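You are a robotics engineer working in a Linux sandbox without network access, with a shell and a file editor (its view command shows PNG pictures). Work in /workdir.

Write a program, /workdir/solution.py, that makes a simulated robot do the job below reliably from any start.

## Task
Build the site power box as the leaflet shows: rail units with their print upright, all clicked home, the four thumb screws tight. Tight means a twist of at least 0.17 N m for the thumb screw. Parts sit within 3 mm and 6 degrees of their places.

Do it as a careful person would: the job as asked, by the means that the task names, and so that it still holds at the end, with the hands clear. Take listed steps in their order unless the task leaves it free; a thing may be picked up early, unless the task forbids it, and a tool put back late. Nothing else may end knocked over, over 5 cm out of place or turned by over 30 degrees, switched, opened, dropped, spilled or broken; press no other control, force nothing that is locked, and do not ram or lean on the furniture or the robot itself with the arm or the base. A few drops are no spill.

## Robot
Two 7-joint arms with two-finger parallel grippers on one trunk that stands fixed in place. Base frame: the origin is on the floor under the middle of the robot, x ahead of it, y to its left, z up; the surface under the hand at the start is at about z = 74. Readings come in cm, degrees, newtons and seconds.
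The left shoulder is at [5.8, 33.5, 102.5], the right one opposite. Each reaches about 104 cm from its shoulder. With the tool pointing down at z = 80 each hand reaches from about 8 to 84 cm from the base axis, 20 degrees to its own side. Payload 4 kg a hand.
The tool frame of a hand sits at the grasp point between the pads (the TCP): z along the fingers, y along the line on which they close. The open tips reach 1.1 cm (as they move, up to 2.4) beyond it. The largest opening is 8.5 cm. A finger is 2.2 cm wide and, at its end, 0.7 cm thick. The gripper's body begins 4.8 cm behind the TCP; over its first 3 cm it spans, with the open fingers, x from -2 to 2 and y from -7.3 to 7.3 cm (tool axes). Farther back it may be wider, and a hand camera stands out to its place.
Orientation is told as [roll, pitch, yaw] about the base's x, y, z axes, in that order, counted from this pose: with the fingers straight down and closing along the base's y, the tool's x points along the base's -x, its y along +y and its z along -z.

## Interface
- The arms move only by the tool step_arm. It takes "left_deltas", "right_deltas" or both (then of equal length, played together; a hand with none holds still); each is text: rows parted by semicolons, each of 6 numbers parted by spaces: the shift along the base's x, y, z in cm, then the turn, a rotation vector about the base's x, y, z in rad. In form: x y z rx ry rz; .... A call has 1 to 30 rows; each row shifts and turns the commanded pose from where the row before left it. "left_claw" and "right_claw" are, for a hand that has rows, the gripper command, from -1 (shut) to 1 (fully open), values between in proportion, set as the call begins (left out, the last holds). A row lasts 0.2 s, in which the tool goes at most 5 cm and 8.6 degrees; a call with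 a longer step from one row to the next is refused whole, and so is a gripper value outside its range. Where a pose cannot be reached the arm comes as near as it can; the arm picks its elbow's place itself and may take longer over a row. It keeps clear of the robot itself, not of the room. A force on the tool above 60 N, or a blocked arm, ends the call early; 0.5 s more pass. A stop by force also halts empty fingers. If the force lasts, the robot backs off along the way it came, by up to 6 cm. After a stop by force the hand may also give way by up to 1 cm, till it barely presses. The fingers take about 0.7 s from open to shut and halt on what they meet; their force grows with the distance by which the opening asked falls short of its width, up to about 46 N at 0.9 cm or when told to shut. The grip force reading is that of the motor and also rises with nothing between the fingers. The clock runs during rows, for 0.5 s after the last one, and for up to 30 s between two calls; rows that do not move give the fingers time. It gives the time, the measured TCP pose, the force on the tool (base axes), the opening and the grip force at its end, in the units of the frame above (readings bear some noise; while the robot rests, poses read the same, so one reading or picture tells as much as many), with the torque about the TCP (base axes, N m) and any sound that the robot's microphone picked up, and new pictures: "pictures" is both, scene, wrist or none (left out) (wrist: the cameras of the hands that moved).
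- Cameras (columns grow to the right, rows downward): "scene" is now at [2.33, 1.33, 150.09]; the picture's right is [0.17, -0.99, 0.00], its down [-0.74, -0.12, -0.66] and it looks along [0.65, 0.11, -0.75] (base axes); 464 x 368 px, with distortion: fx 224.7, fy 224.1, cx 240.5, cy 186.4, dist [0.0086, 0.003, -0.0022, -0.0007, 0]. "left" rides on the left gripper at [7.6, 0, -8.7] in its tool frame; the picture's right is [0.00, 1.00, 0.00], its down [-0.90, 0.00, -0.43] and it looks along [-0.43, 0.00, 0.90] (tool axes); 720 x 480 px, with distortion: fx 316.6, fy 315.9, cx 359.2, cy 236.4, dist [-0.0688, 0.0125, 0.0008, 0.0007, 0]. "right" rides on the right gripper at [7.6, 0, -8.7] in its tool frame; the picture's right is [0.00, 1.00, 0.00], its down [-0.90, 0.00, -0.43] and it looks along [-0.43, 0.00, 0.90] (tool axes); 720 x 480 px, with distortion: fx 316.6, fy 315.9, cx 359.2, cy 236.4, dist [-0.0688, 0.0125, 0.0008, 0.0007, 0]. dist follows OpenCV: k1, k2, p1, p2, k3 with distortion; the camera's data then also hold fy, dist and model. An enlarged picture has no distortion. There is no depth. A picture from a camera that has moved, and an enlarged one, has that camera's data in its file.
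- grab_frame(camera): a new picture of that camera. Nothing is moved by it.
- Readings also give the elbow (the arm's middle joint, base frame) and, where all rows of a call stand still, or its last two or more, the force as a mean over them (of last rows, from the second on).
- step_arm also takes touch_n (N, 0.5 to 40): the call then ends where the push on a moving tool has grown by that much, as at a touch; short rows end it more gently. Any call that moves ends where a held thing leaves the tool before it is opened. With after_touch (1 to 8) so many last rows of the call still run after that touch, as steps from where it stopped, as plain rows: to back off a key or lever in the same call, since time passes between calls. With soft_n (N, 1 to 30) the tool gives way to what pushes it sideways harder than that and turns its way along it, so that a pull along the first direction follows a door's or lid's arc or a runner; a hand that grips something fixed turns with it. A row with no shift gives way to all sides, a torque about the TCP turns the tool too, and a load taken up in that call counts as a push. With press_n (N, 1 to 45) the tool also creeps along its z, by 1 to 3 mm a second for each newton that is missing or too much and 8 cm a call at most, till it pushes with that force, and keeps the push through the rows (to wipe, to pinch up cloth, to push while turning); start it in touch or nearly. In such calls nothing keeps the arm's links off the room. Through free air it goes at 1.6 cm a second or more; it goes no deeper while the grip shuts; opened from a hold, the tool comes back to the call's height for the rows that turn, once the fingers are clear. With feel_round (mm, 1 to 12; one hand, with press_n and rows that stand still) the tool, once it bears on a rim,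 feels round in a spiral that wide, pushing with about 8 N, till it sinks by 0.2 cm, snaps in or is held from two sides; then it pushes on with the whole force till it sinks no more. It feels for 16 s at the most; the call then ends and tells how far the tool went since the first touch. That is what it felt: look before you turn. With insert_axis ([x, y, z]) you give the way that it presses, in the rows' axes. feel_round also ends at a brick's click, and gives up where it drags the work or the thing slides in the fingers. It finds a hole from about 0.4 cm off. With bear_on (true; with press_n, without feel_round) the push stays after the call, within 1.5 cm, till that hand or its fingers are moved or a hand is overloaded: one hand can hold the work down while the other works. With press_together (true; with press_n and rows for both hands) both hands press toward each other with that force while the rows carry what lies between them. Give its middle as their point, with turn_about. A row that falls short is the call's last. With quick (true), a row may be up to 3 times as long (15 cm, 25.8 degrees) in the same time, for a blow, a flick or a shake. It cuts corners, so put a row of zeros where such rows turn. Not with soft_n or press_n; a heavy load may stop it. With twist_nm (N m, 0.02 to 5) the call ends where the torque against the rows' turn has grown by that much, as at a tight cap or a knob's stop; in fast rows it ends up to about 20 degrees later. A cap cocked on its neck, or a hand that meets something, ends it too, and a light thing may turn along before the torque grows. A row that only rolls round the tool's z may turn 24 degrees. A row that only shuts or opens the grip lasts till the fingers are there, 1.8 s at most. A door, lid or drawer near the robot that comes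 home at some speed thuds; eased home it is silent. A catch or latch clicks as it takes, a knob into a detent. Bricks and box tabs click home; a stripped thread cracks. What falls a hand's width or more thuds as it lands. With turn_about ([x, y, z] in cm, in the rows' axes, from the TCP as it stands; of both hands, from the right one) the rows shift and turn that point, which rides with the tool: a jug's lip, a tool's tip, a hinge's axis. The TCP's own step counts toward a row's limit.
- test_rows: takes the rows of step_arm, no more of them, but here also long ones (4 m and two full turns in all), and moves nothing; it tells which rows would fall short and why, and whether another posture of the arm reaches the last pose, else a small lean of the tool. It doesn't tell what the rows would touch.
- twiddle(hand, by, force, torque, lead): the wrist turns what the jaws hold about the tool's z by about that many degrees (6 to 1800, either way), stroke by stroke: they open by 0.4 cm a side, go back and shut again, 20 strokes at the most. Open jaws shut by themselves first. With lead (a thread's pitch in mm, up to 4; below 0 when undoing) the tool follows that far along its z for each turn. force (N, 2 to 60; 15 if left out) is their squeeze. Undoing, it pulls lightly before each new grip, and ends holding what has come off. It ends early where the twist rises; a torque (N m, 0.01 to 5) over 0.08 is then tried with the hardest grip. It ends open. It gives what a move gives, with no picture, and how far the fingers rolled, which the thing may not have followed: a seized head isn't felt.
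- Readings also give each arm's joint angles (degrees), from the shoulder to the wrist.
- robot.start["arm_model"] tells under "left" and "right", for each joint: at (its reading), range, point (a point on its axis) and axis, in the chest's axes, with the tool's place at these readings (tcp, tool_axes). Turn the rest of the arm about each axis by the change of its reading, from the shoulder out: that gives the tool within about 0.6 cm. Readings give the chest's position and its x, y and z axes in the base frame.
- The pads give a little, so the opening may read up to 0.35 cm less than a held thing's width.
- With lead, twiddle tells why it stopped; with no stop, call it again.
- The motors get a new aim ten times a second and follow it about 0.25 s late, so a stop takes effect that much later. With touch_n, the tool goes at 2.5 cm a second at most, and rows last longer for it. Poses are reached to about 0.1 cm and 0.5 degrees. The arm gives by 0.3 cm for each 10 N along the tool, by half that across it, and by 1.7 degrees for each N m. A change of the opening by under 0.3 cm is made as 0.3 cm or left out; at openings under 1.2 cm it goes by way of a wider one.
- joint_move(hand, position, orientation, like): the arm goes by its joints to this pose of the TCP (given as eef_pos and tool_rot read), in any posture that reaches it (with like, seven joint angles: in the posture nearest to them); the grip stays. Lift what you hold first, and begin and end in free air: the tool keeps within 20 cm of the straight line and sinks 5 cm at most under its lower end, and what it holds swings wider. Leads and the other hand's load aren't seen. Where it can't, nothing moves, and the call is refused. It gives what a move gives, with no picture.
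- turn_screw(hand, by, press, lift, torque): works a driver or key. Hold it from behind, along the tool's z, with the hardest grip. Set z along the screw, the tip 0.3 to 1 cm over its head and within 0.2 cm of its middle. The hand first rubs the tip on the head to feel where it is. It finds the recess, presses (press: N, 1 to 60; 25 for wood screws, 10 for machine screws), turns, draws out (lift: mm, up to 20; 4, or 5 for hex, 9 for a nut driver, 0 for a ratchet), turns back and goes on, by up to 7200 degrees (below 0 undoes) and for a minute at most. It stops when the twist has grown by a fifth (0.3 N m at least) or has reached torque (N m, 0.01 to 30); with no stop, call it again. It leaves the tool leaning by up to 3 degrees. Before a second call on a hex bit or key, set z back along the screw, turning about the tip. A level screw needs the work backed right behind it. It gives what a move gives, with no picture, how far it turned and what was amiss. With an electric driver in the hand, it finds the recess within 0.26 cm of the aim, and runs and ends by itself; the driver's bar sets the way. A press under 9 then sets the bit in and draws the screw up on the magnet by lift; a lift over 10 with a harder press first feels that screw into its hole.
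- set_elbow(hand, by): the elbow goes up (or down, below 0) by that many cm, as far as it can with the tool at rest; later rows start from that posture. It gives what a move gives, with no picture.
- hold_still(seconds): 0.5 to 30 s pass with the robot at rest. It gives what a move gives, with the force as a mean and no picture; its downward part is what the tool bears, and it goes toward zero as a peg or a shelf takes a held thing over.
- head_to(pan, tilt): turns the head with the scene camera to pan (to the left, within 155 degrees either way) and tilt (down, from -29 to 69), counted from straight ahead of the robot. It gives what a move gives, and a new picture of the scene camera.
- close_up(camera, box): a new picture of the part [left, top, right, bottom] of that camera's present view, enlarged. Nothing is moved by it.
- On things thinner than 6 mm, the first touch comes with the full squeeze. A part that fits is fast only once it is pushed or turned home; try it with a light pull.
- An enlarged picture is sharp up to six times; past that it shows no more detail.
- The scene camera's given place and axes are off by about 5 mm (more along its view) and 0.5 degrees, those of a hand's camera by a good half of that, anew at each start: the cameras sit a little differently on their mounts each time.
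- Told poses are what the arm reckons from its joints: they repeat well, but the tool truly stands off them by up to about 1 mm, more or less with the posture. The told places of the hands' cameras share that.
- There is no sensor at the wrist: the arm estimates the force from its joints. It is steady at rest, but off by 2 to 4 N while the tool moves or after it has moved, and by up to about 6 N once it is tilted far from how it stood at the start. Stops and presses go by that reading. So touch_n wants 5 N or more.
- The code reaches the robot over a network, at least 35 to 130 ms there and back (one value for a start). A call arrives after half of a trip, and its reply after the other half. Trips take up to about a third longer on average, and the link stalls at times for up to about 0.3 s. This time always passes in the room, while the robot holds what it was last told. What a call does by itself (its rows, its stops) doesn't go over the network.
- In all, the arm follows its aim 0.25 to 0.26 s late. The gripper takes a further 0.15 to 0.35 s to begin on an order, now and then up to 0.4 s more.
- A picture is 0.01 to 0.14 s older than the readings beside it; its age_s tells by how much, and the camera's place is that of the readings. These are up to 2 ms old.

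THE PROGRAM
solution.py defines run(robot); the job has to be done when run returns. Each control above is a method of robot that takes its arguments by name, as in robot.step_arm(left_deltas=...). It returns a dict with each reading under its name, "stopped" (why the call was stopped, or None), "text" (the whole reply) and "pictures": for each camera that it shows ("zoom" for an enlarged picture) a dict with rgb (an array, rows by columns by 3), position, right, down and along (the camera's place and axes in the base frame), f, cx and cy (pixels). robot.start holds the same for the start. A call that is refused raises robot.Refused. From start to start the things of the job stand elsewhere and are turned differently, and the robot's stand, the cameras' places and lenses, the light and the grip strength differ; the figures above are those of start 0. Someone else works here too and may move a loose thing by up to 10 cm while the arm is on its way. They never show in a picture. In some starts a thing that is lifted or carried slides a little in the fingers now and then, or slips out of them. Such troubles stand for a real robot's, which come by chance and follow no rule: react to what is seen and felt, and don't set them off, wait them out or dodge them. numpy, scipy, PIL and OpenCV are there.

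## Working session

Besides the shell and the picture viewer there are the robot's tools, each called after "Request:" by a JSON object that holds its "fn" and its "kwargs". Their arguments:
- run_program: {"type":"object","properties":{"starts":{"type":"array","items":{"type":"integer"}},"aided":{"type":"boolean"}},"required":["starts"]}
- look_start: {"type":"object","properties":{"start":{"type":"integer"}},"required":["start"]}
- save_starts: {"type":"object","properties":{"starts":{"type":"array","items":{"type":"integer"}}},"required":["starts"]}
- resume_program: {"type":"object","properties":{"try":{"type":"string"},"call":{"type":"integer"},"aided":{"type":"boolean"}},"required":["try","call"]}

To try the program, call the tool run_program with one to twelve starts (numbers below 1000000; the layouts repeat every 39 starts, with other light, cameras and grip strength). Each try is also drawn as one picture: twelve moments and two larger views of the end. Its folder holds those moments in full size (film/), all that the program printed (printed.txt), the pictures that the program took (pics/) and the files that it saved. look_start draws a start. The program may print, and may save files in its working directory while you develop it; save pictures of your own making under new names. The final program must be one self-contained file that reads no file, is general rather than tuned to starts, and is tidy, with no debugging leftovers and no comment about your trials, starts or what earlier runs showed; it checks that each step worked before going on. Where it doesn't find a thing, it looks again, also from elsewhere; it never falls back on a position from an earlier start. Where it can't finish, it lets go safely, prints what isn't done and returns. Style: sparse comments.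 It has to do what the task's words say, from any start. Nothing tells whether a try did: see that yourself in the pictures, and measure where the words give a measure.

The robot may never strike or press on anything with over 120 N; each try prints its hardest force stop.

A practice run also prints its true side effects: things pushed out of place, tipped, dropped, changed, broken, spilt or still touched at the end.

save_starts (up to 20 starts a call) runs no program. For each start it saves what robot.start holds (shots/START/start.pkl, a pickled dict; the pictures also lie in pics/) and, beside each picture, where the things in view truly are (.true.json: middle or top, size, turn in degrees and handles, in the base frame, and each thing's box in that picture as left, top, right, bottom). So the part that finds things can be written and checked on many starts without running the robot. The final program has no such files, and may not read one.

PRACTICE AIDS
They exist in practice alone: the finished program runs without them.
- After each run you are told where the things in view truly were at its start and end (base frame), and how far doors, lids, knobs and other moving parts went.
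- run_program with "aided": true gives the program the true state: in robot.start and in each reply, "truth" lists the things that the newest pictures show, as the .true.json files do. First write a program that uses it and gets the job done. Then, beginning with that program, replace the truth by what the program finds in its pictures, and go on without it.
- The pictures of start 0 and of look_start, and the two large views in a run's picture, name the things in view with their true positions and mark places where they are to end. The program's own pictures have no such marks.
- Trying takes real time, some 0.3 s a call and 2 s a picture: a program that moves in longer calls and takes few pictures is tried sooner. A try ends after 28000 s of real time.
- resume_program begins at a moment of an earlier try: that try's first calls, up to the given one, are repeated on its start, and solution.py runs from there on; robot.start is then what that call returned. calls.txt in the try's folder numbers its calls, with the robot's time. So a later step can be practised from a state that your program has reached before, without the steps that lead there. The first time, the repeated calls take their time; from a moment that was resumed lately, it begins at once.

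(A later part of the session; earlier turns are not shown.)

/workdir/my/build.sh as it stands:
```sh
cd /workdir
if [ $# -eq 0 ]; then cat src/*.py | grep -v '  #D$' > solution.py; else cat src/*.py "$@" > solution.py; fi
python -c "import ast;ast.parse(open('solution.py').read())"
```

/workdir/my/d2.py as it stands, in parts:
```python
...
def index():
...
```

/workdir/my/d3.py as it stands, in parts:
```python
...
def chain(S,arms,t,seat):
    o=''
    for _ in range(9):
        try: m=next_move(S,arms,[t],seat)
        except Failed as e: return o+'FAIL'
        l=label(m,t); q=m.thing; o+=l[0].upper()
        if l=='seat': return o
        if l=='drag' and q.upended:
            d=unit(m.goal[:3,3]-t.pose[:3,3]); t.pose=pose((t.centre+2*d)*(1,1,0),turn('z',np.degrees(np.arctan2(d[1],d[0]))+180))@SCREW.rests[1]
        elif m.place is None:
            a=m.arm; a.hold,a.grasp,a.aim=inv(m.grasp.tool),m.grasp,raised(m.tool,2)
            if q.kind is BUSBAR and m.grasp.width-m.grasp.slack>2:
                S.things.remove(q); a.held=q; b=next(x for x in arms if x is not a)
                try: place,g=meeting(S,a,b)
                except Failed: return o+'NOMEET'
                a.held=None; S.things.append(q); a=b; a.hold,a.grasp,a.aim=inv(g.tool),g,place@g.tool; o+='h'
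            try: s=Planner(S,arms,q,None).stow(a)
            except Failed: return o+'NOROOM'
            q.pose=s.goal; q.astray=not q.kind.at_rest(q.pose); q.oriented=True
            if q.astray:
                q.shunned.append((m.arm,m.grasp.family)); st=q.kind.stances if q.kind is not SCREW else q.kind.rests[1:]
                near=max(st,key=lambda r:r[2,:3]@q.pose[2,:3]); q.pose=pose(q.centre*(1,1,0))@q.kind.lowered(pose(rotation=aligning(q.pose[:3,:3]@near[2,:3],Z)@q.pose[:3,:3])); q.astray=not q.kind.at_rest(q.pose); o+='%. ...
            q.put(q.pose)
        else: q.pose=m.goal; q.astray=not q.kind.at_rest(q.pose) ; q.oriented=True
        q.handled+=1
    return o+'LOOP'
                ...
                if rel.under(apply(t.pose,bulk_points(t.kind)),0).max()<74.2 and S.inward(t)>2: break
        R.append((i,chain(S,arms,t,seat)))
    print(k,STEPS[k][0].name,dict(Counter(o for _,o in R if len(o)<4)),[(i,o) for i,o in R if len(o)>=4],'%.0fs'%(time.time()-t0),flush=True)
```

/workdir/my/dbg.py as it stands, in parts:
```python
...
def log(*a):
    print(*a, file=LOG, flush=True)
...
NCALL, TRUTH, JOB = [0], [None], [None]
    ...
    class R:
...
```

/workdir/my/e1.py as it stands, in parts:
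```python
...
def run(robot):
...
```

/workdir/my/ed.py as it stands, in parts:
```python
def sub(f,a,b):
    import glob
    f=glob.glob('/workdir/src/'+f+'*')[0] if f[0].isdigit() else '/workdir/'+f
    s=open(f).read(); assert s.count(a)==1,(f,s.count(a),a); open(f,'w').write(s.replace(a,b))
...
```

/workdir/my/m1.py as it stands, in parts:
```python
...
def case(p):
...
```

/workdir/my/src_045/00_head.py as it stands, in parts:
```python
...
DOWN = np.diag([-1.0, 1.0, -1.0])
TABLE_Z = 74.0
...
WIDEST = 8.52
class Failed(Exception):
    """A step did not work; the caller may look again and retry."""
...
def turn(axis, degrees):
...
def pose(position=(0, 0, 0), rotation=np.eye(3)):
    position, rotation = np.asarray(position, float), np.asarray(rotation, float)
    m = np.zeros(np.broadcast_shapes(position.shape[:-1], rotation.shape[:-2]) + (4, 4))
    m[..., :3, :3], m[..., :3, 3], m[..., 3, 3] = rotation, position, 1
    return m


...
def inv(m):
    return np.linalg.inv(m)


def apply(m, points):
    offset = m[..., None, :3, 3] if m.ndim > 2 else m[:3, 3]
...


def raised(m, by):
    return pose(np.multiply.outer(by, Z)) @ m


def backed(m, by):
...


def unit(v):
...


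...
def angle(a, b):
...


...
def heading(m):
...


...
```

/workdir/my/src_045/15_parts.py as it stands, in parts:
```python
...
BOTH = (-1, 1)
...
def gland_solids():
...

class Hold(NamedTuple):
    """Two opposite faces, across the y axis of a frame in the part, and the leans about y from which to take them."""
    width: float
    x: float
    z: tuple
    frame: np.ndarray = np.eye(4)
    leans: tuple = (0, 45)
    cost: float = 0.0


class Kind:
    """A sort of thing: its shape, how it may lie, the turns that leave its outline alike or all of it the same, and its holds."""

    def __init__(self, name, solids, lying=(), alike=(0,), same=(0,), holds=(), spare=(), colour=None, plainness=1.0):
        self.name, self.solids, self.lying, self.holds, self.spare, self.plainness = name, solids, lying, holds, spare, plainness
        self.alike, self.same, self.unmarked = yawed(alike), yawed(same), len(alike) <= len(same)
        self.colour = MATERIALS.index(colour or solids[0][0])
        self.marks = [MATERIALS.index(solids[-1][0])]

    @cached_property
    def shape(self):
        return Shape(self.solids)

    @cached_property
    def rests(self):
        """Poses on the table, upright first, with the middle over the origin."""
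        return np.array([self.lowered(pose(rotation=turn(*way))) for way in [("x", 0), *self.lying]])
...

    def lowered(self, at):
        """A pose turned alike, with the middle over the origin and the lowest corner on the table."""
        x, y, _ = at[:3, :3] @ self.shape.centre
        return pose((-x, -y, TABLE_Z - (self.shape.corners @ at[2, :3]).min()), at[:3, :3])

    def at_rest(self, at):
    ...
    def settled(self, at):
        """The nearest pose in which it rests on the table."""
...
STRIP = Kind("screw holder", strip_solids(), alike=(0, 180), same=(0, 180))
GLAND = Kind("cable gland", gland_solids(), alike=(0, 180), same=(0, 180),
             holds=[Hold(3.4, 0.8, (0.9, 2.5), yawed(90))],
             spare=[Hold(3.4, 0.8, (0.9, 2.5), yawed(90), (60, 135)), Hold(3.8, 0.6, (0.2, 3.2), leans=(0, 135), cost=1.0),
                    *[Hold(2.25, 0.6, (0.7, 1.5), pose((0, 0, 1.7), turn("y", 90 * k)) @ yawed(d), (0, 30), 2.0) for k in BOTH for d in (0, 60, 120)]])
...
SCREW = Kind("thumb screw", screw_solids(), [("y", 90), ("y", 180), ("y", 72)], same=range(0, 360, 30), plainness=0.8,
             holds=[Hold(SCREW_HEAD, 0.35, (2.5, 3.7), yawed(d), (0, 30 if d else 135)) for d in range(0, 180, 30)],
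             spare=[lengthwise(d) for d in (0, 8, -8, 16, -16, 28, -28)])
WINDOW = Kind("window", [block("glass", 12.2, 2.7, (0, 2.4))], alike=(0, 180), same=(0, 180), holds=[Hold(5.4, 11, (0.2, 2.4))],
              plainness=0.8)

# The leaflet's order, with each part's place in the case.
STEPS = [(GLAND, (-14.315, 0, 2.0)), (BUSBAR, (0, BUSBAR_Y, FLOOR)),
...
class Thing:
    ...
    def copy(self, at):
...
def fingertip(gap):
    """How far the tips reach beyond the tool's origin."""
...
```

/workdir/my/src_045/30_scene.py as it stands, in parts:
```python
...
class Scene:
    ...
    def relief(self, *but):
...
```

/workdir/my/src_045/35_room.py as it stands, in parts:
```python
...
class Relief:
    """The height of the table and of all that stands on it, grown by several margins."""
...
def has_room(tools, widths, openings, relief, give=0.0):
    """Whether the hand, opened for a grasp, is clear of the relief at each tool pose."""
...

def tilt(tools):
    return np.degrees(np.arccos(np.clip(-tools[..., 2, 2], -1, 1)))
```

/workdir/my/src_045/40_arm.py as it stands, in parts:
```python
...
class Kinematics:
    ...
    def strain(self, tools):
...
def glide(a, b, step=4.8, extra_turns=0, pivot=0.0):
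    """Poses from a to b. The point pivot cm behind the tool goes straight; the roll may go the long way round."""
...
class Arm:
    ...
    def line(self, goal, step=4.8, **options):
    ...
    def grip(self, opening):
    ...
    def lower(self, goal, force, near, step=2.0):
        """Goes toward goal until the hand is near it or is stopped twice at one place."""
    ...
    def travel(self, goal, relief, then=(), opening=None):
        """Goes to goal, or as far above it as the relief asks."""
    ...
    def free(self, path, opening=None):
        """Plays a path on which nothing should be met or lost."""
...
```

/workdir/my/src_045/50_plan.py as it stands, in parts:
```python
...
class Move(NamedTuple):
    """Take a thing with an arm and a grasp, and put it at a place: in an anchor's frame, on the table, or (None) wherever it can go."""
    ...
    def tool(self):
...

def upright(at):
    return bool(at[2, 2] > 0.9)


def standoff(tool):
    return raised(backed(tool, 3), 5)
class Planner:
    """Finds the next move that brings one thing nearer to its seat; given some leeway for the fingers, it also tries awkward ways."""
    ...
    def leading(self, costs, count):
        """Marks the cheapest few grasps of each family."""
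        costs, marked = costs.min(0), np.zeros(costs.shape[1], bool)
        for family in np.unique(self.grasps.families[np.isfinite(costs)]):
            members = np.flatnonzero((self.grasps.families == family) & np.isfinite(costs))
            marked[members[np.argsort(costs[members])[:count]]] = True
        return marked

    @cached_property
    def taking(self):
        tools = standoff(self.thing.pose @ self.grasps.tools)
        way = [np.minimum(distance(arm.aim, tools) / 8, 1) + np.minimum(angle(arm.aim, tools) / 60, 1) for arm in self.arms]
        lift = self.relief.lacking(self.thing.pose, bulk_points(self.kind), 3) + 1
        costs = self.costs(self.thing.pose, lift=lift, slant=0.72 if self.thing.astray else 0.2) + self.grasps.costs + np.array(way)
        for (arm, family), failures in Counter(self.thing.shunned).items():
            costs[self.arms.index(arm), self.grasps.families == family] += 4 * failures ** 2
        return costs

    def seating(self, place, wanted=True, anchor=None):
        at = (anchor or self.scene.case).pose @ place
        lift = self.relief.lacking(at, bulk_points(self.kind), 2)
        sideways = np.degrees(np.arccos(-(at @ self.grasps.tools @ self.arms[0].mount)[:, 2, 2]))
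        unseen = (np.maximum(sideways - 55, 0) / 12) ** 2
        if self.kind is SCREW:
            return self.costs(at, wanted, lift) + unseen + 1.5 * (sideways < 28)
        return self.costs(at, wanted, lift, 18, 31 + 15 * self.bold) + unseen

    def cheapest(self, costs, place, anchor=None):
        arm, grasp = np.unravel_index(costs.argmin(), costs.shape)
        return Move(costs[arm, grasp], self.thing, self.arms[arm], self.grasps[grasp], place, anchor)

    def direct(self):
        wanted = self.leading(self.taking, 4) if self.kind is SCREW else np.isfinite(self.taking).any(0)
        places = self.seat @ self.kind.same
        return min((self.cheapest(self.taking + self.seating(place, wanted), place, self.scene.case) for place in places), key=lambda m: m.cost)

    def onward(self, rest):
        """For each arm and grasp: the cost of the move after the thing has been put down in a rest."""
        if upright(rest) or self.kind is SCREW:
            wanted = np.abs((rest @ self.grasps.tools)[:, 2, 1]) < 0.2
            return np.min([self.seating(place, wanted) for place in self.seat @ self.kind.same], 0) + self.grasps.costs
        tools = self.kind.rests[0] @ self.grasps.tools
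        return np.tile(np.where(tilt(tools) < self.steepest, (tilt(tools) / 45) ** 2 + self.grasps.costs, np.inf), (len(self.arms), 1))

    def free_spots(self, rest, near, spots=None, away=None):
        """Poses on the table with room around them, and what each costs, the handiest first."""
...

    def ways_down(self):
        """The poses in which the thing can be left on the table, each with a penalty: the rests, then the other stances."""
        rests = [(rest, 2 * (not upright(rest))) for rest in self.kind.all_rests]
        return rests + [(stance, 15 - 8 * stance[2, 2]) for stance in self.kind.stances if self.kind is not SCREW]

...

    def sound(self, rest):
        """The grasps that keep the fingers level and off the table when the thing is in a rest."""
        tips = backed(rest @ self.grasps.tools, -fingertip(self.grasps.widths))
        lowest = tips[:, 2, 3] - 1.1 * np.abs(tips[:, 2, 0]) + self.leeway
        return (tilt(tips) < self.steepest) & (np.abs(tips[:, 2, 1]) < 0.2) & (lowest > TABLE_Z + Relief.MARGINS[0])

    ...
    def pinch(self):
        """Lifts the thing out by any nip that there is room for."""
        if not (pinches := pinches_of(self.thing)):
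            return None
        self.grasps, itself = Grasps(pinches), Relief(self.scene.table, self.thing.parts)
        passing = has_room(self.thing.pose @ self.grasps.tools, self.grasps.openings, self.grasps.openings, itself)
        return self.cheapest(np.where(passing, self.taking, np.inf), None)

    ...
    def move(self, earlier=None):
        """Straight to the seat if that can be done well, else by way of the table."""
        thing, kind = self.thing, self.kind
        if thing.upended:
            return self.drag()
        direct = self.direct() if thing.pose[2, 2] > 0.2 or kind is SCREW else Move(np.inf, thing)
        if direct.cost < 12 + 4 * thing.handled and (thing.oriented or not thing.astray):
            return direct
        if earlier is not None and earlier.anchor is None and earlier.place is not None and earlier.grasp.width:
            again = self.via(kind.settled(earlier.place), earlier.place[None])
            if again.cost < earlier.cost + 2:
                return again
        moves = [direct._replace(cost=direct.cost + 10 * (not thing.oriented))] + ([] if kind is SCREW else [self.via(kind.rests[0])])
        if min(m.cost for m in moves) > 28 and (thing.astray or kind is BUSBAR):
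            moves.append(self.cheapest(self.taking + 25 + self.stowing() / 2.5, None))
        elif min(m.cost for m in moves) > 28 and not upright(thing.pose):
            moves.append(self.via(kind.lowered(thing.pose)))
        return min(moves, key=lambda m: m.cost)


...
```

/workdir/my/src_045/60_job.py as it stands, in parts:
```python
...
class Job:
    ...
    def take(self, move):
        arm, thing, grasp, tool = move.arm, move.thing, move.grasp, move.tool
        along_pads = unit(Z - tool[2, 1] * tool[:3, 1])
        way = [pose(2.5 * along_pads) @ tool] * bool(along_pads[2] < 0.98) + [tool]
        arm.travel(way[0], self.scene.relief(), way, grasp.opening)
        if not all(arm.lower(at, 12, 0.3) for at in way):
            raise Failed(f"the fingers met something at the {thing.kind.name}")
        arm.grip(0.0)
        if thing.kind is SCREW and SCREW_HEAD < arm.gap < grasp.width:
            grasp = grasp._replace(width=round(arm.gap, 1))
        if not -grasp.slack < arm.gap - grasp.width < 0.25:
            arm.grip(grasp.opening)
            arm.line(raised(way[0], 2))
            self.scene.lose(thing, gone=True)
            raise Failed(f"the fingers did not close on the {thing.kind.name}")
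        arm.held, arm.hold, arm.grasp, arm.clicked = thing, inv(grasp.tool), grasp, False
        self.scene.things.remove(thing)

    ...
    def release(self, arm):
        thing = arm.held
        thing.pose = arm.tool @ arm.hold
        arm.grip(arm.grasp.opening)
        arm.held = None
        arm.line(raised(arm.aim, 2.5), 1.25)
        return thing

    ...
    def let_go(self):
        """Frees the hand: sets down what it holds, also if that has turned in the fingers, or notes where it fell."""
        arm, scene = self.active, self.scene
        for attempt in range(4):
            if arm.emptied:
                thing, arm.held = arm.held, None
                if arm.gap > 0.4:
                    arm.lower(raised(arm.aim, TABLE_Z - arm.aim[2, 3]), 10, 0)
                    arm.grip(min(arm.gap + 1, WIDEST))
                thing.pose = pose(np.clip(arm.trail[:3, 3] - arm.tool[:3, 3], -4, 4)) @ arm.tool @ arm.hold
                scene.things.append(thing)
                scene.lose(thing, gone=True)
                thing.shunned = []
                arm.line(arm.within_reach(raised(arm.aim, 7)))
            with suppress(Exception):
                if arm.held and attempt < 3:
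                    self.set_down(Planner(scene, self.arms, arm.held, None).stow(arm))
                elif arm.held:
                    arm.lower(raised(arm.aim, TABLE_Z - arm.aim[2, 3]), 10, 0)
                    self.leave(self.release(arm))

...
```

```bash
cd /workdir && cat my/ed.py && cat > /tmp/e.py <<'EOF'
from ed import *
sub('15','''    """A sort of thing: its shape, how it may lie, the turns that leave its outline alike or all of it the same, and its holds."""

    def __init__(self, name, solids, lying=(), alike=(0,), same=(0,), holds=(), spare=(), colour=None, plainness=1.0):
        self.name, self.solids, self.lying, self.holds, self.spare, self.plainness = name, solids, lying, holds, spare, plainness
''','''    """A sort of thing: its shape, how it may lie, the turns that leave its outline alike or all of it the same, and its holds.

    Let go at one of the righting turns about its x axis, it ends as good as upright."""

    def __init__(self, name, solids, lying=(), alike=(0,), same=(0,), holds=(), spare=(), righting=(), colour=None, plainness=1.0):
        self.name, self.solids, self.lying, self.holds, self.spare, self.plainness = name, solids, lying, holds, spare, plainness
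        self.righting = pose(rotation=turn("x", righting))
''')
sub('15','''GLAND = Kind("cable gland", gland_solids(), alike=(0, 180), same=(0, 180),
''','''GLAND = Kind("cable gland", gland_solids(), alike=(0, 180), same=(0, 180), righting=[180],
''')
sub('15','''              plainness=0.8)

# The leaflet''','''              righting=[45, -45], plainness=0.8)

# The leaflet''')
sub('15','''    def lowered(self, at):
''','''    @cached_property
    def ways_down(self):
        """The poses in which it can be left on the table, each with a penalty."""
        ways = [(rest, 2 * (not upright(rest))) for rest in self.all_rests] + [(self.lowered(at), 4) for at in self.righting]
        return ways + [(stance, 15 - 8 * stance[2, 2]) for stance in self.stances if self is not SCREW]

    def lowered(self, at):
''')
sub('50','''def upright(at):
    return bool(at[2, 2] > 0.9)


''','')
sub('15','''class Hold(NamedTuple):''','''def upright(at):
    return bool(at[2, 2] > 0.9)


class Hold(NamedTuple):''')
s=open('/workdir/src/50_plan.py').read()
a=s.index('    def ways_down(self):'); b=s.index('    def sound(self, rest):')
s=s[:a]+'''    @cached_property
    def stowing(self):
        """For each grasp: the least penalty with which it lets the thing be put down."""
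        bare, least = Relief(self.scene.table, []), np.full(len(self.grasps), 25.0)
        for rest, penalty in self.kind.ways_down:
            tools = rest @ self.grasps.tools
            chosen = np.flatnonzero((tilt(tools) < 66) & (least > penalty))
            least[chosen[has_room(tools[chosen], self.grasps.widths[chosen], self.grasps.openings[chosen], bare, -0.1)]] = penalty
        return least

    def stow(self, arm):
        """Where an arm can set down what it holds, if need be as it hangs from the hand, so that it is best taken again."""
        hanging = self.kind.lowered(pose(rotation=DOWN) @ arm.hold)
        hanging = raised(hanging, max(0, TABLE_Z + 0.3 + fingertip(arm.grasp.width) - (hanging @ inv(arm.hold))[2, 3]))
        best = Move(np.inf, self.thing)
        for rest, penalty in [*self.kind.ways_down, (hanging, 25)]:
            spots, extra = self.free_spots(rest, arm.aim)
            tools = spots @ inv(arm.hold)
            costs = extra + penalty + arm.kinematics.strain(raised(tools, 3)) + (tilt(tools) / 45) ** 2 + angle(arm.aim, tools) / 60
            handy = np.argsort(costs)[:100]
            for k in handy[(tilt(tools[handy]) < 70) & has_room(tools[handy], arm.grasp.width, arm.grasp.opening, self.relief, 0.1)][::7]:
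                if costs[k] < best.cost - 3:
                    again = self.costs(spots[k] if penalty > 4 else self.kind.settled(spots[k])) + self.grasps.costs + self.stowing
                    best = min(best, Move(costs[k] + min(again.min(), 25), self.thing, arm, arm.grasp, spots[k]), key=lambda m: m.cost)
        if best.arm is None:
            raise Failed(f"there is no room for the {self.kind.name}")
        return best

'''+s[b:]
open('/workdir/src/50_plan.py','w').write(s)
sub('50','self.cheapest(np.where(passing, self.taking, np.inf), None)','self.cheapest(np.where(passing, self.taking + self.stowing / 2.5, np.inf), None)')
sub('50','self.stowing() / 2.5','self.stowing / 2.5')
sub('60','Planner(scene, self.arms, arm.held, None).stow(arm)','Planner(scene, self.arms, arm.held, None, leeway=0.1).stow(arm)')
sub('35','''def tilt(tools):''','''def along_pads(tool):
    """The way up between open fingers."""
    return unit(Z - tool[2, 1] * tool[:3, 1]) if abs(tool[2, 1]) > 0.2 else Z


def tilt(tools):''')
sub('60','''        along_pads = unit(Z - tool[2, 1] * tool[:3, 1])
        way = [pose(2.5 * along_pads) @ tool] * bool(along_pads[2] < 0.98) + [tool]
''','''        way = [pose(2.5 * along_pads(tool)) @ tool] * bool(along_pads(tool)[2] < 1) + [tool]
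''')
sub('60','''        arm.held = None
        arm.line(raised(arm.aim, 2.5), 1.25)
''','''        arm.held, out = None, along_pads(arm.aim)
        arm.line(pose(2.5 * out / max(out[2], 0.5)) @ arm.aim, 1.25)
''')
EOF
PYTHONPATH=/workdir/my python /tmp/e.py; sed -i 's/Planner(S,arms,q,None).stow/Planner(S,arms,q,None,leeway=0.1).stow/' my/d3.py; bash my/build.sh my/dbg.py; cat src/00_head.py | sed -n 1,112p
```

```text
def sub(f,a,b):
    import glob
    f=glob.glob('/workdir/src/'+f+'*')[0] if f[0].isdigit() else '/workdir/'+f
    s=open(f).read(); assert s.count(a)==1,(f,s.count(a),a); open(f,'w').write(s.replace(a,b))
def between(f,a,b,new):
    import glob
    f=glob.glob('/workdir/src/'+f+'*')[0] if f[0].isdigit() else '/workdir/'+f
    s=open(f).read(); i=s.index(a); j=s.index(b,i+1) if b else len(s); open(f,'w').write(s[:i]+new+s[j:])
"""Builds the site power box. Lengths are in cm, angles in degrees, poses are 4x4 matrices."""
import copy
import itertools
from collections import Counter
from contextlib import contextmanager, suppress
from functools import cached_property, lru_cache
from typing import NamedTuple

import cv2
import numpy as np
from scipy.ndimage import gaussian_filter1d
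from scipy.spatial import ConvexHull
from scipy.spatial.transform import Rotation

X, Y, Z = np.eye(3)
DOWN = np.diag([-1.0, 1.0, -1.0])
TABLE_Z = 74.0
TABLE_HALF = np.array([35.0, 65.0])
HANDS = ("left", "right")
WIDEST = 8.52


class Failed(Exception):
    """A step did not work; the caller may look again and retry."""


# ---------------------------------------------------------------- poses

def turn(axis, degrees):
    a = np.radians(np.asarray(degrees, float))
    i, j = {"x": (1, 2), "y": (2, 0), "z": (0, 1)}[axis]
    m = np.zeros(a.shape + (3, 3))
    m[..., 3 - i - j, 3 - i - j] = 1
    m[..., i, i] = m[..., j, j] = np.cos(a)
    m[..., j, i] = np.sin(a)
    m[..., i, j] = -np.sin(a)
    return m


def pose(position=(0, 0, 0), rotation=np.eye(3)):
    position, rotation = np.asarray(position, float), np.asarray(rotation, float)
    m = np.zeros(np.broadcast_shapes(position.shape[:-1], rotation.shape[:-2]) + (4, 4))
    m[..., :3, :3], m[..., :3, 3], m[..., 3, 3] = rotation, position, 1
    return m


def yawed(degrees):
    return pose(rotation=turn("z", degrees))


def inv(m):
    return np.linalg.inv(m)


def apply(m, points):
    offset = m[..., None, :3, 3] if m.ndim > 2 else m[:3, 3]
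    return np.asarray(points, float) @ np.swapaxes(m[..., :3, :3], -1, -2) + offset


def raised(m, by):
    return pose(np.multiply.outer(by, Z)) @ m


def backed(m, by):
    return m @ pose(np.multiply.outer(by, -Z))


def unit(v):
    return v / (np.linalg.norm(v, axis=-1, keepdims=True) + 1e-12)


def rotvec(rotation):
    return Rotation.from_matrix(rotation).as_rotvec()


def spin(vector):
    return Rotation.from_rotvec(vector).as_matrix()


def twist(six):
    return pose(six[:3], spin(six[3:]))


def aligning(a, b):
    """The least turn that takes direction a to direction b."""
    axis = np.cross(a, b)
    if np.linalg.norm(axis) < 1e-6 and a @ b < 0:
        return spin(np.pi * unit(np.cross(a, X if abs(a[0]) < 0.9 else Y)))
    return spin(unit(axis) * np.arctan2(np.linalg.norm(axis), a @ b))


def angle(a, b):
    trace = np.sum(a[..., :3, :3] * b[..., :3, :3], axis=(-1, -2))
    return np.degrees(np.arccos(np.clip((trace - 1) / 2, -1, 1)))


def distance(a, b):
    return np.linalg.norm(a[..., :3, 3] - b[..., :3, 3], axis=-1)


def heading(m):
    return np.degrees(np.arctan2(m[..., 1, 0], m[..., 0, 0]))


def grid(*axes):
    return np.stack(np.meshgrid(*axes, indexing="ij"), -1).reshape(-1, len(axes))


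def spaced(low, high, step):
    return np.linspace(low, high, int(np.ceil((high - low) / step - 1e-6)) + 1)
```

```bash
cd /workdir && export OMP_NUM_THREADS=1 OPENBLAS_NUM_THREADS=1; (timeout 560 python my/d3.py 0 0 24 0 1 19 > /tmp/o0.txt 2>&1 &  timeout 560 python my/d3.py 1 0 12 0 19 > /tmp/o1.txt 2>&1; wait); cat /tmp/o0.txt /tmp/o1.txt
```

```text
0 cable gland {'PS': 3, 'VS': 5, 'ACS': 1, 'S': 3, 'PVS': 1} [(3, 'A0VS'), (5, 'A-9A-9A-9A-9A-9A-9A-9A-9A-9LOOP'), (6, 'A0VS'), (7, 'A0VS'), (10, 'A-9A-9A-9A-9A-9A-9A-9A-9A-9LOOP'), (11, 'A0VS'), (13, 'A-9A-9A-9A-9A-9A-9A-9A-9A-9LOOP'), (16, 'A0VS'), (17, 'A0VS'), (18, 'A0VS'), (22, 'A0VS')] 173s
1 busbar {'AhS': 17, 'S': 2, 'P9S': 1, 'PS': 1} [(2, 'PAhS'), (14, 'PAhS'), (21, 'PAhS')] 37s
19 window {'S': 18, 'VS': 1, 'PS': 3} [(7, 'P0P0P0P0P0P0P0P0P0LOOP'), (17, 'P0P0P0P0P0PS')] 114s
0 cable gland {'VS': 3, 'PS': 1} [(1, 'A0VS'), (2, 'A0VS'), (3, 'A0VS'), (4, 'P-9P-9P-9DA-9A-9A-9A-9A-9LOOP'), (7, 'A0VS'), (8, 'A-9A-9A-9A-9A-9A-9A-9A-9A-9LOOP'), (10, 'A0VS'), (11, 'A0VS')] 125s
19 window {'VS': 4} [(1, 'P0P0P0P0P0P0P0P0P0LOOP'), (2, 'P-9P-9P0P0P0PS'), (3, 'P0P0P0P0P0P0P0P0P0LOOP'), (6, 'P0P0P0P0P0P0P0P0P0LOOP'), (7, 'P-9P-9P-9P-9P-9P0P0P0P0LOOP'), (8, 'P0P0P0P0P0P0P0P0P0LOOP'), (10, 'P0P0P0P0P0P0P0P0P0LOOP'), (11, 'P0P0P0P0P0P0PS')] 426s
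```

```bash
cd /workdir && python - <<'EOF'
s=open('/workdir/my/d3.py').read()
s=s.replace("q.pose=s.goal; q.astray=not q.kind.at_rest(q.pose); q.oriented=True\n","q.pose=s.goal\n            if any(r[2,:3]@q.pose[2,:3]>.999 for r in q.kind.righting): o+='r'; q.pose=pose(q.centre*(1,1,0),turn('z',heading(q.pose)))@q.kind.rests[0]\n            q.astray=not q.kind.at_rest(q.pose); q.oriented=True\n")
s=s.replace("        R.append((i,chain","        if t.kind is GLAND and t.pose[2,2]<0: t.pose=t.pose@pose((0,0,3.4),turn('x',180)); t.astray=t.astray and (B[0]==0 or not t.kind.at_rest(t.pose))\n        R.append((i,chain")
open('/workdir/my/d3.py','w').write(s)
EOF
export OMP_NUM_THREADS=1 OPENBLAS_NUM_THREADS=1; (timeout 560 python my/d3.py 0 0 24 0 19 > /tmp/o0.txt 2>&1 &  timeout 560 python my/d3.py 1 0 10 0 19 > /tmp/o1.txt 2>&1; wait); cat /tmp/o0.txt /tmp/o1.txt
```

```text
0 cable gland {'PS': 2, 'VS': 8, 'ACS': 1, 'S': 3, 'PrS': 1, 'PVS': 1} [(3, 'A0VS'), (6, 'A0VS'), (7, 'A0VS'), (11, 'A0VS'), (16, 'A0VS'), (17, 'A0VS'), (18, 'A0VS'), (22, 'A0VS')] 105s
19 window {'S': 18, 'VS': 1, 'PS': 3, 'PrS': 2} [] 24s
0 cable gland {'VS': 3, 'S': 1, 'PS': 1} [(1, 'A0VS'), (2, 'A0VS'), (3, 'A0VS'), (7, 'A0VS'), (8, 'ArCS')] 46s
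19 window {'VS': 4, 'PrS': 4} [(2, 'P-9P-9P0PrS'), (7, 'P-9P-9P-9P-9P-9P0PrS')] 100s
```

```bash
cd /workdir && export OMP_NUM_THREADS=1 OPENBLAS_NUM_THREADS=1; cat my/inj3.py my/u6.py my/e1.py; (timeout 570 python my/d3.py 0 0 16 2 4 9 11 12 > /tmp/o0.txt 2>&1 &  (timeout 280 python my/d3.py 0 0 16 14 15 1 > /tmp/o1.txt 2>&1; timeout 280 python my/d3.py 1 0 8 2 6 11 >> /tmp/o1.txt 2>&1) ; wait); cat /tmp/o0.txt /tmp/o1.txt
```

```text
RNG, DROPPED = np.random.default_rng(int(time.time() * 1000) % 100000), set()
_seat = Job.seat
def seat(self, move):
    n, arm = len(self.scene.case.seated), move.arm
    if n not in DROPPED and RNG.random() < (0.7 if n in (0, 1, 14, 19) else 0.4):
        DROPPED.add(n)
        arm.free(glide(arm.aim, raised(arm.aim, 1.5), 0.75))
        k = 0.35 if n in (14, 19) else 1
        spot = apply(self.scene.case.pose, (RNG.uniform(-12, 12) * k, RNG.uniform(-7, 7) * k, 0))
        goal = move.goal.copy()
        goal[:2, 3] = goal[:2, 3] + spot[:2] - self.scene.case.pose[:2, 3] if k < 1 else spot[:2]
        with suppress(Failed):
            arm.travel(goal @ inv(arm.hold), self.scene.relief())
        if arm.held and not arm.emptied:
            log("NOTE INJECT", arm.held.kind.name[:5], apply(inv(self.scene.case.pose), (arm.tool @ arm.hold)[:3, 3]).round())
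            d = RNG.normal(0, 0.8, 3) * (1, 1, 0)
            arm.run([pose(d * j) @ arm.aim for j in (1, 2, 3, 3)], opening=min(WIDEST, arm.gap + 1.2))
            arm.line(raised(arm.aim, 6)); arm.grip(0.0)
        raise Failed("injected drop %d" % NCALL[0])
    DROPPED.add(n)
    return _seat(self, move)
Job.seat = seat
import sys; K,N=map(int,sys.argv[1:3])
exec(open('/workdir/my/u5.py').read().replace("__name__=='__main__'","False").replace('2.9*d','2*d'))
def last_state(r,n):
    for f in sorted(glob.glob(r+'/s*.pkl')):
        if len(pickle.load(open(f,'rb'))['seated'])==n: return state(r.split('/')[-1],int(f[-7:-4]))
def scatter(S,t,rnd,rests):
    R=S.relief(t)
    while True:
        side=rnd.integers(4); gap=rnd.uniform(1.15,3)
        w=(rnd.uniform(-15,15),(9.2+gap)*(-1)**side,0) if side<2 else ((14.5+gap)*(-1)**side,rnd.uniform(-10,10),0)
        t.pose=pose(apply(S.case.pose,w)*(1,1,0),turn('z',rnd.uniform(0,360)))@rests[rnd.integers(len(rests))]
        if R.under(apply(t.pose,t.kind.shape.corners),0).max()<TABLE_Z+.2: return w
if __name__=='__main__':
  runs=[r for run in ('029','031','033','034','035') for r in sorted(glob.glob(f'/workdir/runs/{run}_start*'))]
  for r in runs[K::N]:
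    st=last_state(r,18)
    if not st: continue
    S,arms,d=st; t=next(t for t in S.things if t.kind is SCREW); seat=raised(pose(STEPS[18][1]),.6); rnd=np.random.default_rng(int(r.split('start')[1])); t0=time.time(); ok=0
    for k in range(6):
        w=scatter(S,t,rnd,SCREW.rests[[1,1,1,2]]); t.handled=1; t.astray=False; p=t.pose; o=chain(S,arms,t,seat)
        if 'seat' in o: ok+=1
        else: print('  ',r[14:],k,S.case.pose[:2,3],np.array(w)[:2],'z',(inv(S.case.pose)@p)[:3,2],o,flush=True)
    print(r[14:],ok,'%.0fs'%(time.time()-t0),flush=True)
_run = run
def run(robot):
    guarded(lambda: _run(robot))
    job = JOB[0]
    def f():
        c = job.scene.case
        if c.pose is not None:
            p = job.overlook(c.centre, 30); draw(p, job.scene.known, 'end.jpg'); cv2.imwrite('end_raw.jpg', p.rgb[..., ::-1])
        job.park(job.active)
    guarded(f)
2 main switch {'VS': 12, 'AVS': 2} [(8, 'AVVS'), (9, 'AVVS')] 47s
4 surge arrester {'AVS': 8, 'VS': 3, 'PVS': 1} [(1, 'A-0VS'), (7, 'A0VS'), (12, 'AVVS')] 63s
9 neutral block {'AVS': 4, 'VS': 5} [(11, 'PVVS'), (12, 'A0VS')] 44s
11 yellow outlet {'AVS': 3, 'VS': 7} [] 47s
12 blue outlet {'AVS': 3, 'VS': 3, 'PVS': 2, 'AS': 1, 'PS': 1} [] 90s
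14 cover {'S': 14, 'P9S': 1, 'PS': 1} [] 11s
15 thumb screw {'AVS': 3, 'S': 4, 'PDS': 3, 'PS': 2, 'DS': 2, 'PVS': 1} [(0, 'PDVS')] 81s
1 busbar {'AhS': 11, 'S': 1, 'P9S': 1, 'PS': 1} [(2, 'PAhS'), (14, 'PAhS')] 27s
2 main switch {'VS': 5} [(1, 'A0VS'), (4, 'A0VS'), (7, 'A0VS')] 46s
6 circuit breaker {'VS': 4, 'AVS': 1} [(1, 'A0VS'), (4, 'A0VS')] 30s
11 yellow outlet {'AVS': 4} [(1, 'AVVS')] 51s
```

```bash
cd /workdir && cat > my/inj4.py <<'EOF'
RNG, DROPPED = np.random.default_rng(int(time.time() * 1000) % 100000), set()
_seat = Job.seat
def seat(self, move):
    n, arm = len(self.scene.case.seated), move.arm
    if n not in DROPPED and RNG.random() < (1 if n in (0, 19) else 0.6 if n in (1, 11) else 0.12):
        DROPPED.add(n)
        arm.free(glide(arm.aim, raised(arm.aim, 1.5), 0.75))
        k = 0.35 if n in (14, 19) else 1
        spot = apply(self.scene.case.pose, (RNG.uniform(-12, 12) * k, RNG.uniform(-7, 7) * k, 0))
        goal = move.goal.copy()
        goal[:2, 3] = goal[:2, 3] + spot[:2] - self.scene.case.pose[:2, 3] if k < 1 else spot[:2]
        side = n in (0, 19) and RNG.random() < 0.7
        if side:
            P = Planner(self.scene, self.arms, arm.held, None)
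            best = (np.inf, goal)
            for s in BOTH:
                spots, extra = P.free_spots(arm.held.kind.lowered(pose(rotation=turn("x" if n else "xy"[RNG.integers(2)], 74 * s))), arm.aim)
                if len(spots):
                    c = extra + arm.kinematics.strain(raised(spots @ inv(arm.hold), 5))
                    best = min(best, (c.min(), spots[c.argmin()]), key=lambda b: b[0])
            goal = best[1]
        with suppress(Failed):
            arm.travel(goal @ inv(arm.hold), self.scene.relief())
            if side:
                arm.lower(goal @ inv(arm.hold), 8, 0.3)
        if arm.held and not arm.emptied:
            log("NOTE INJECT", arm.held.kind.name[:5], side, apply(inv(self.scene.case.pose), (arm.tool @ arm.hold)[:3, 3]).round())
            d = RNG.normal(0, 0.8, 3) * (1, 1, 0) * (not side)
            arm.run([pose(d * j) @ arm.aim for j in (1, 2, 3, 3)], opening=min(WIDEST, arm.gap + 1.2))
            if side:
                arm.line(backed(arm.aim, 5), 1.5)
            arm.line(raised(arm.aim, 6)); arm.grip(0.0)
        raise Failed("injected drop %d" % NCALL[0])
    DROPPED.add(n)
    return _seat(self, move)
Job.seat = seat
EOF
bash my/build.sh my/dbg.py my/inj4.py my/e1.py; cat my/dbg.py | head -120
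```

```text
# ======== DEBUG
import time, pickle, traceback, os, re
LOG = open("log.txt", "w")
def log(*a):
    print(*a, file=LOG, flush=True)
def fmt(m):
    return "%s t%.0f h%.0f" % (np.round(m[:3, 3], 2), np.degrees(np.arccos(min(1, abs(m[2, 2])))), heading(m))
def diff(a, b):
    d = inv(a) @ b
    return "%s %s" % (np.round(d[:3, 3], 2), np.round(np.degrees(rotvec(d[:3, :3])), 1))
NCALL, TRUTH, JOB = [0], [None], [None]
_call = Arm.call
def call(self, control, **arguments):
    if control == "joint_move": log("  joints", self.reading("joint angles"), "like", arguments.get("like"), np.round(arguments["position"]), np.round(arguments["orientation"]))
    reply = _call(self, control, **arguments)
    NCALL[0] += 1
    if reply.get("truth"): TRUTH[0] = reply["truth"]
    opts = {k: (v.count(";") + 1 if isinstance(v, str) else np.round(v, 2).tolist()) for k, v in arguments.items() if k not in ("hand", "camera", "box")}
    extra = [l for l in reply["text"].split("\n") if not re.match(r"(left|right|chest|head|time_s)[_ :]", l) and l.strip() and l != reply["stopped"]]
    if control != "close_up":
        log("#%d %.0fs %s %s" % (NCALL[0], reply["time_s"], control[:5], " ".join("%s=%s" % (k.replace("left_", "L").replace("right_", "R"), v) for k, v in opts.items())),
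            "| %s t%.0f F%s g%.2f" % (self.tool[:3, 3].round(2), tilt(self.tool), self.reading("wrist_force").round(0), self.gap),
            "STOP " + re.sub(r"stopped in row|\(\w+ hand\)|; the commanded pose now lies on the row's line, as far along as the tool got", "", reply["stopped"]).replace("the force on the tool changed by as much as was asked", "touch") if reply["stopped"] else "", " / ".join(extra)[:VERBOSE])
    return reply
VERBOSE = 400
Arm.call = call
def draw(p, things, name):
    im = p.rgb.copy()
    for t in things:
        if not p.shows(t.centre, -250): continue
        e = Edges(t, [q for o in things if o is not t for q in o.parts], p, .2)
        if not e.count: continue
        near = (e.weights * np.exp(-(e.offsets / max(.06 / e.pixel, 1.3)) ** 2 / 2)).max(1)
        for u, n, c in zip(p.project(e.points), near, e.crease):
            cv2.circle(im, tuple((u * 16).round().astype(int)), 12, (0, 255, 255) if c else (255, 0, 255) if n > .15 else (255, 255, 0) if n > .04 else (255, 0, 0), -1, cv2.LINE_AA, 4)
    cv2.imwrite(name, im[..., ::-1], [1, 88])
_picture = Arm.picture
LAST = [None]
def picture(self, box, shadow=0.25):
    p = LAST[0] = _picture(self, box, shadow)
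    p.call = NCALL[0]
    d = dict(png=cv2.imencode(".png", p.rgb)[1], told=p.told, f=p.focal, cx=p.middle[0], cy=p.middle[1], tool=self.tool, gap=self.gap, shadow=shadow, arm=self.name,
             held=self.held and KINDS.index(self.held.kind), hold=self.hold, planned=self.held and inv(self.grasp.tool), truth=TRUTH[0], snap=snapshot(JOB[0]))
    pickle.dump(d, open("p%03d.pkl" % NCALL[0], "wb"))
    return LAST[0]
Arm.picture = picture
def truth_error(t):
    if not TRUTH[0] or t.kind in (SCREW, WINDOW, STRIP, LEAFLET): return ""
    d = min([q for q in TRUTH[0] if t.kind.name.split()[0] in q["name"]] or TRUTH[0], key=lambda q: np.linalg.norm(q["centre"] - t.centre))
    return "e%s" % np.round(t.centre - d["centre"], 1)
_look = Job.look
def look(self, arm, focus, *a):
    for t in self.scene.known: t.merit = None
    before, hold = {t: t.pose for t in self.scene.known}, arm.hold
    r = _look(self, arm, focus, *a)
    draw(LAST[0], self.scene.known + ([arm.held] if arm.held else []), "v%03d.jpg" % NCALL[0])
    log("  look v%03d" % NCALL[0], "odd", [o.round() for o in r], "; ".join("%s %.2f %s" % (t.kind.name[:6], t.merit, "LOST" if t.pose is None else "d%.2f%s %s" % (np.linalg.norm(t.centre - apply(p, t.kind.shape.centre)), "o" * t.oriented, truth_error(t))) for t, p in before.items() if t.merit is not None))
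    if arm.held: log("  hold %.2f" % arm.held.merit, np.round(apply(arm.hold, arm.held.kind.shape.centre) - apply(hold, arm.held.kind.shape.centre), 2), np.round(np.degrees(rotvec(arm.hold[:3, :3] @ hold[:3, :3].T)), 1), truth_error(arm.held))
    return r
Job.look = look
_take = Job.take
def take(self, move):
    log("TAKE", move.thing.kind.name, move.arm.name, "PINCH" * (move.grasp.family < -1), "cost %.1f w%.1f tilt %.0f/%.0f" % (move.cost, move.grasp.width, tilt(move.tool), -1 if move.place is None else tilt(move.goal @ move.grasp.tool)), fmt(move.thing.pose), "astray" * move.thing.astray, "->", "seat" if move.anchor else "any" if move.place is None else fmt(move.goal))
    return _take(self, move)
Job.take = take
_drag = Job.drag
def drag(self, move):
    log("NOTE DRAG", move.thing.kind.name, move.arm.name, "t%.0f" % tilt(move.tool), fmt(move.thing.pose), "->", fmt(move.goal)); _drag(self, move)
Job.drag = drag
_init = Job.__init__
def init(self, robot):
    _init(self, robot); JOB[0] = self
Job.__init__ = init
_search, _lose = Scene.search, Scene.lose
def search(self, *a, **k):
    before = self.lost; _search(self, *a, **k)
    if 0 < len(before) < 8 and len(self.lost) < len(before): log("NOTE search@%d" % NCALL[0], " ".join("%s:%s" % (t.kind.name[:5], "-" if t.pose is None else "%.2f%s" % (t.merit, t.centre.round().astype(int))) for t in before))
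_hunt, _recheck = Scene.hunt, Scene.recheck
def hunt(self, thing, pictures, around):
    t0 = time.process_time(); _hunt(self, thing, pictures, around)
    log("NOTE hunt@%d %s %.2f/%.2f" % (NCALL[0], thing.kind.name[:5], thing.merit, thing.score), "-" if thing.pose is None else "%s z%s%s %s" % (thing.centre.round(1), thing.pose[2, :3].round(1), "A" * thing.astray, truth_error(thing)), "%.0fs" % (time.process_time() - t0))
    pickle.dump(dict(kind=KINDS.index(thing.kind), around=around, calls=[p.call for p in pictures], pose=thing.pose), open("h%03d.pkl" % NCALL[0], "wb"))
    for p in pictures: draw(p, self.known, "v%03d.jpg" % p.call)
def recheck(self, pictures):
    before = self.lost; _recheck(self, pictures)
    for t in before:
        if t.pose is not None: log("NOTE back@%d %s %.2f" % (NCALL[0], t.kind.name[:5], t.merit))
Scene.hunt, Scene.recheck = hunt, recheck
def lose(self, thing, gone=False):
    log("NOTE lost@%d %s %.2f" % (NCALL[0], thing.kind.name[:5], getattr(thing, "merit", None) or 0)); _lose(self, thing, gone)
Scene.search, Scene.lose = search, lose
_survey = Job.survey
def survey(self):
    _survey(self)
    log("SURVEY lost", [t.kind.name for t in self.scene.lost], "; ".join("%s %.2f%s %s" % (t.kind.name[:6], t.merit, "o" * t.oriented, np.round(t.centre).astype(int)) for t in self.scene.known))
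    for a in self.arms: log(" cam", a.camera.gain.round(2), diff(np.eye(4), a.camera.correction))
Job.survey = survey
KINDS = [CASE, LEAFLET, STRIP] + [k for k, _ in STEPS]
def snapshot(job):
    s = job.scene
    return dict(table=s.table, active=job.active.name, seated=[(KINDS.index(k), p) for k, p in s.case.seated],
                things=[(KINDS.index(t.kind), t.pose, t.oriented, t.handled) for t in s.things], extra=[(t.astray, t.last, t.former) for t in s.things],
                joints=[a.reading("joint angles") for a in job.arms], arms=[(a.camera.correction, a.camera.gain, a.mount, a.aim, a.opening) for a in job.arms], call=NCALL[0])
_advance = Job.advance
def advance(self, kind, seat):
    pickle.dump(snapshot(self), open("s%03d.pkl" % NCALL[0], "wb"))
    log("== %s at call %d cpu %.0f real %.0f" % (kind.name, NCALL[0], time.process_time(), time.time() - T0))
    return _advance(self, kind, seat)
Job.advance = advance
T0 = time.time()
def restore(robot, path):
    d = pickle.load(open(path, "rb"))
    first = pickle.load(open("/workdir/shots/0/start.pkl", "rb"))
    class R:
        start = {**first, **{k: v for k, v in robot.start.items() if k != "pictures"}}
        def __getattr__(self, k): return getattr(robot, k)
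    job = Job(R())
    job.scene = Scene(d["table"]); job.scene.things = []
```

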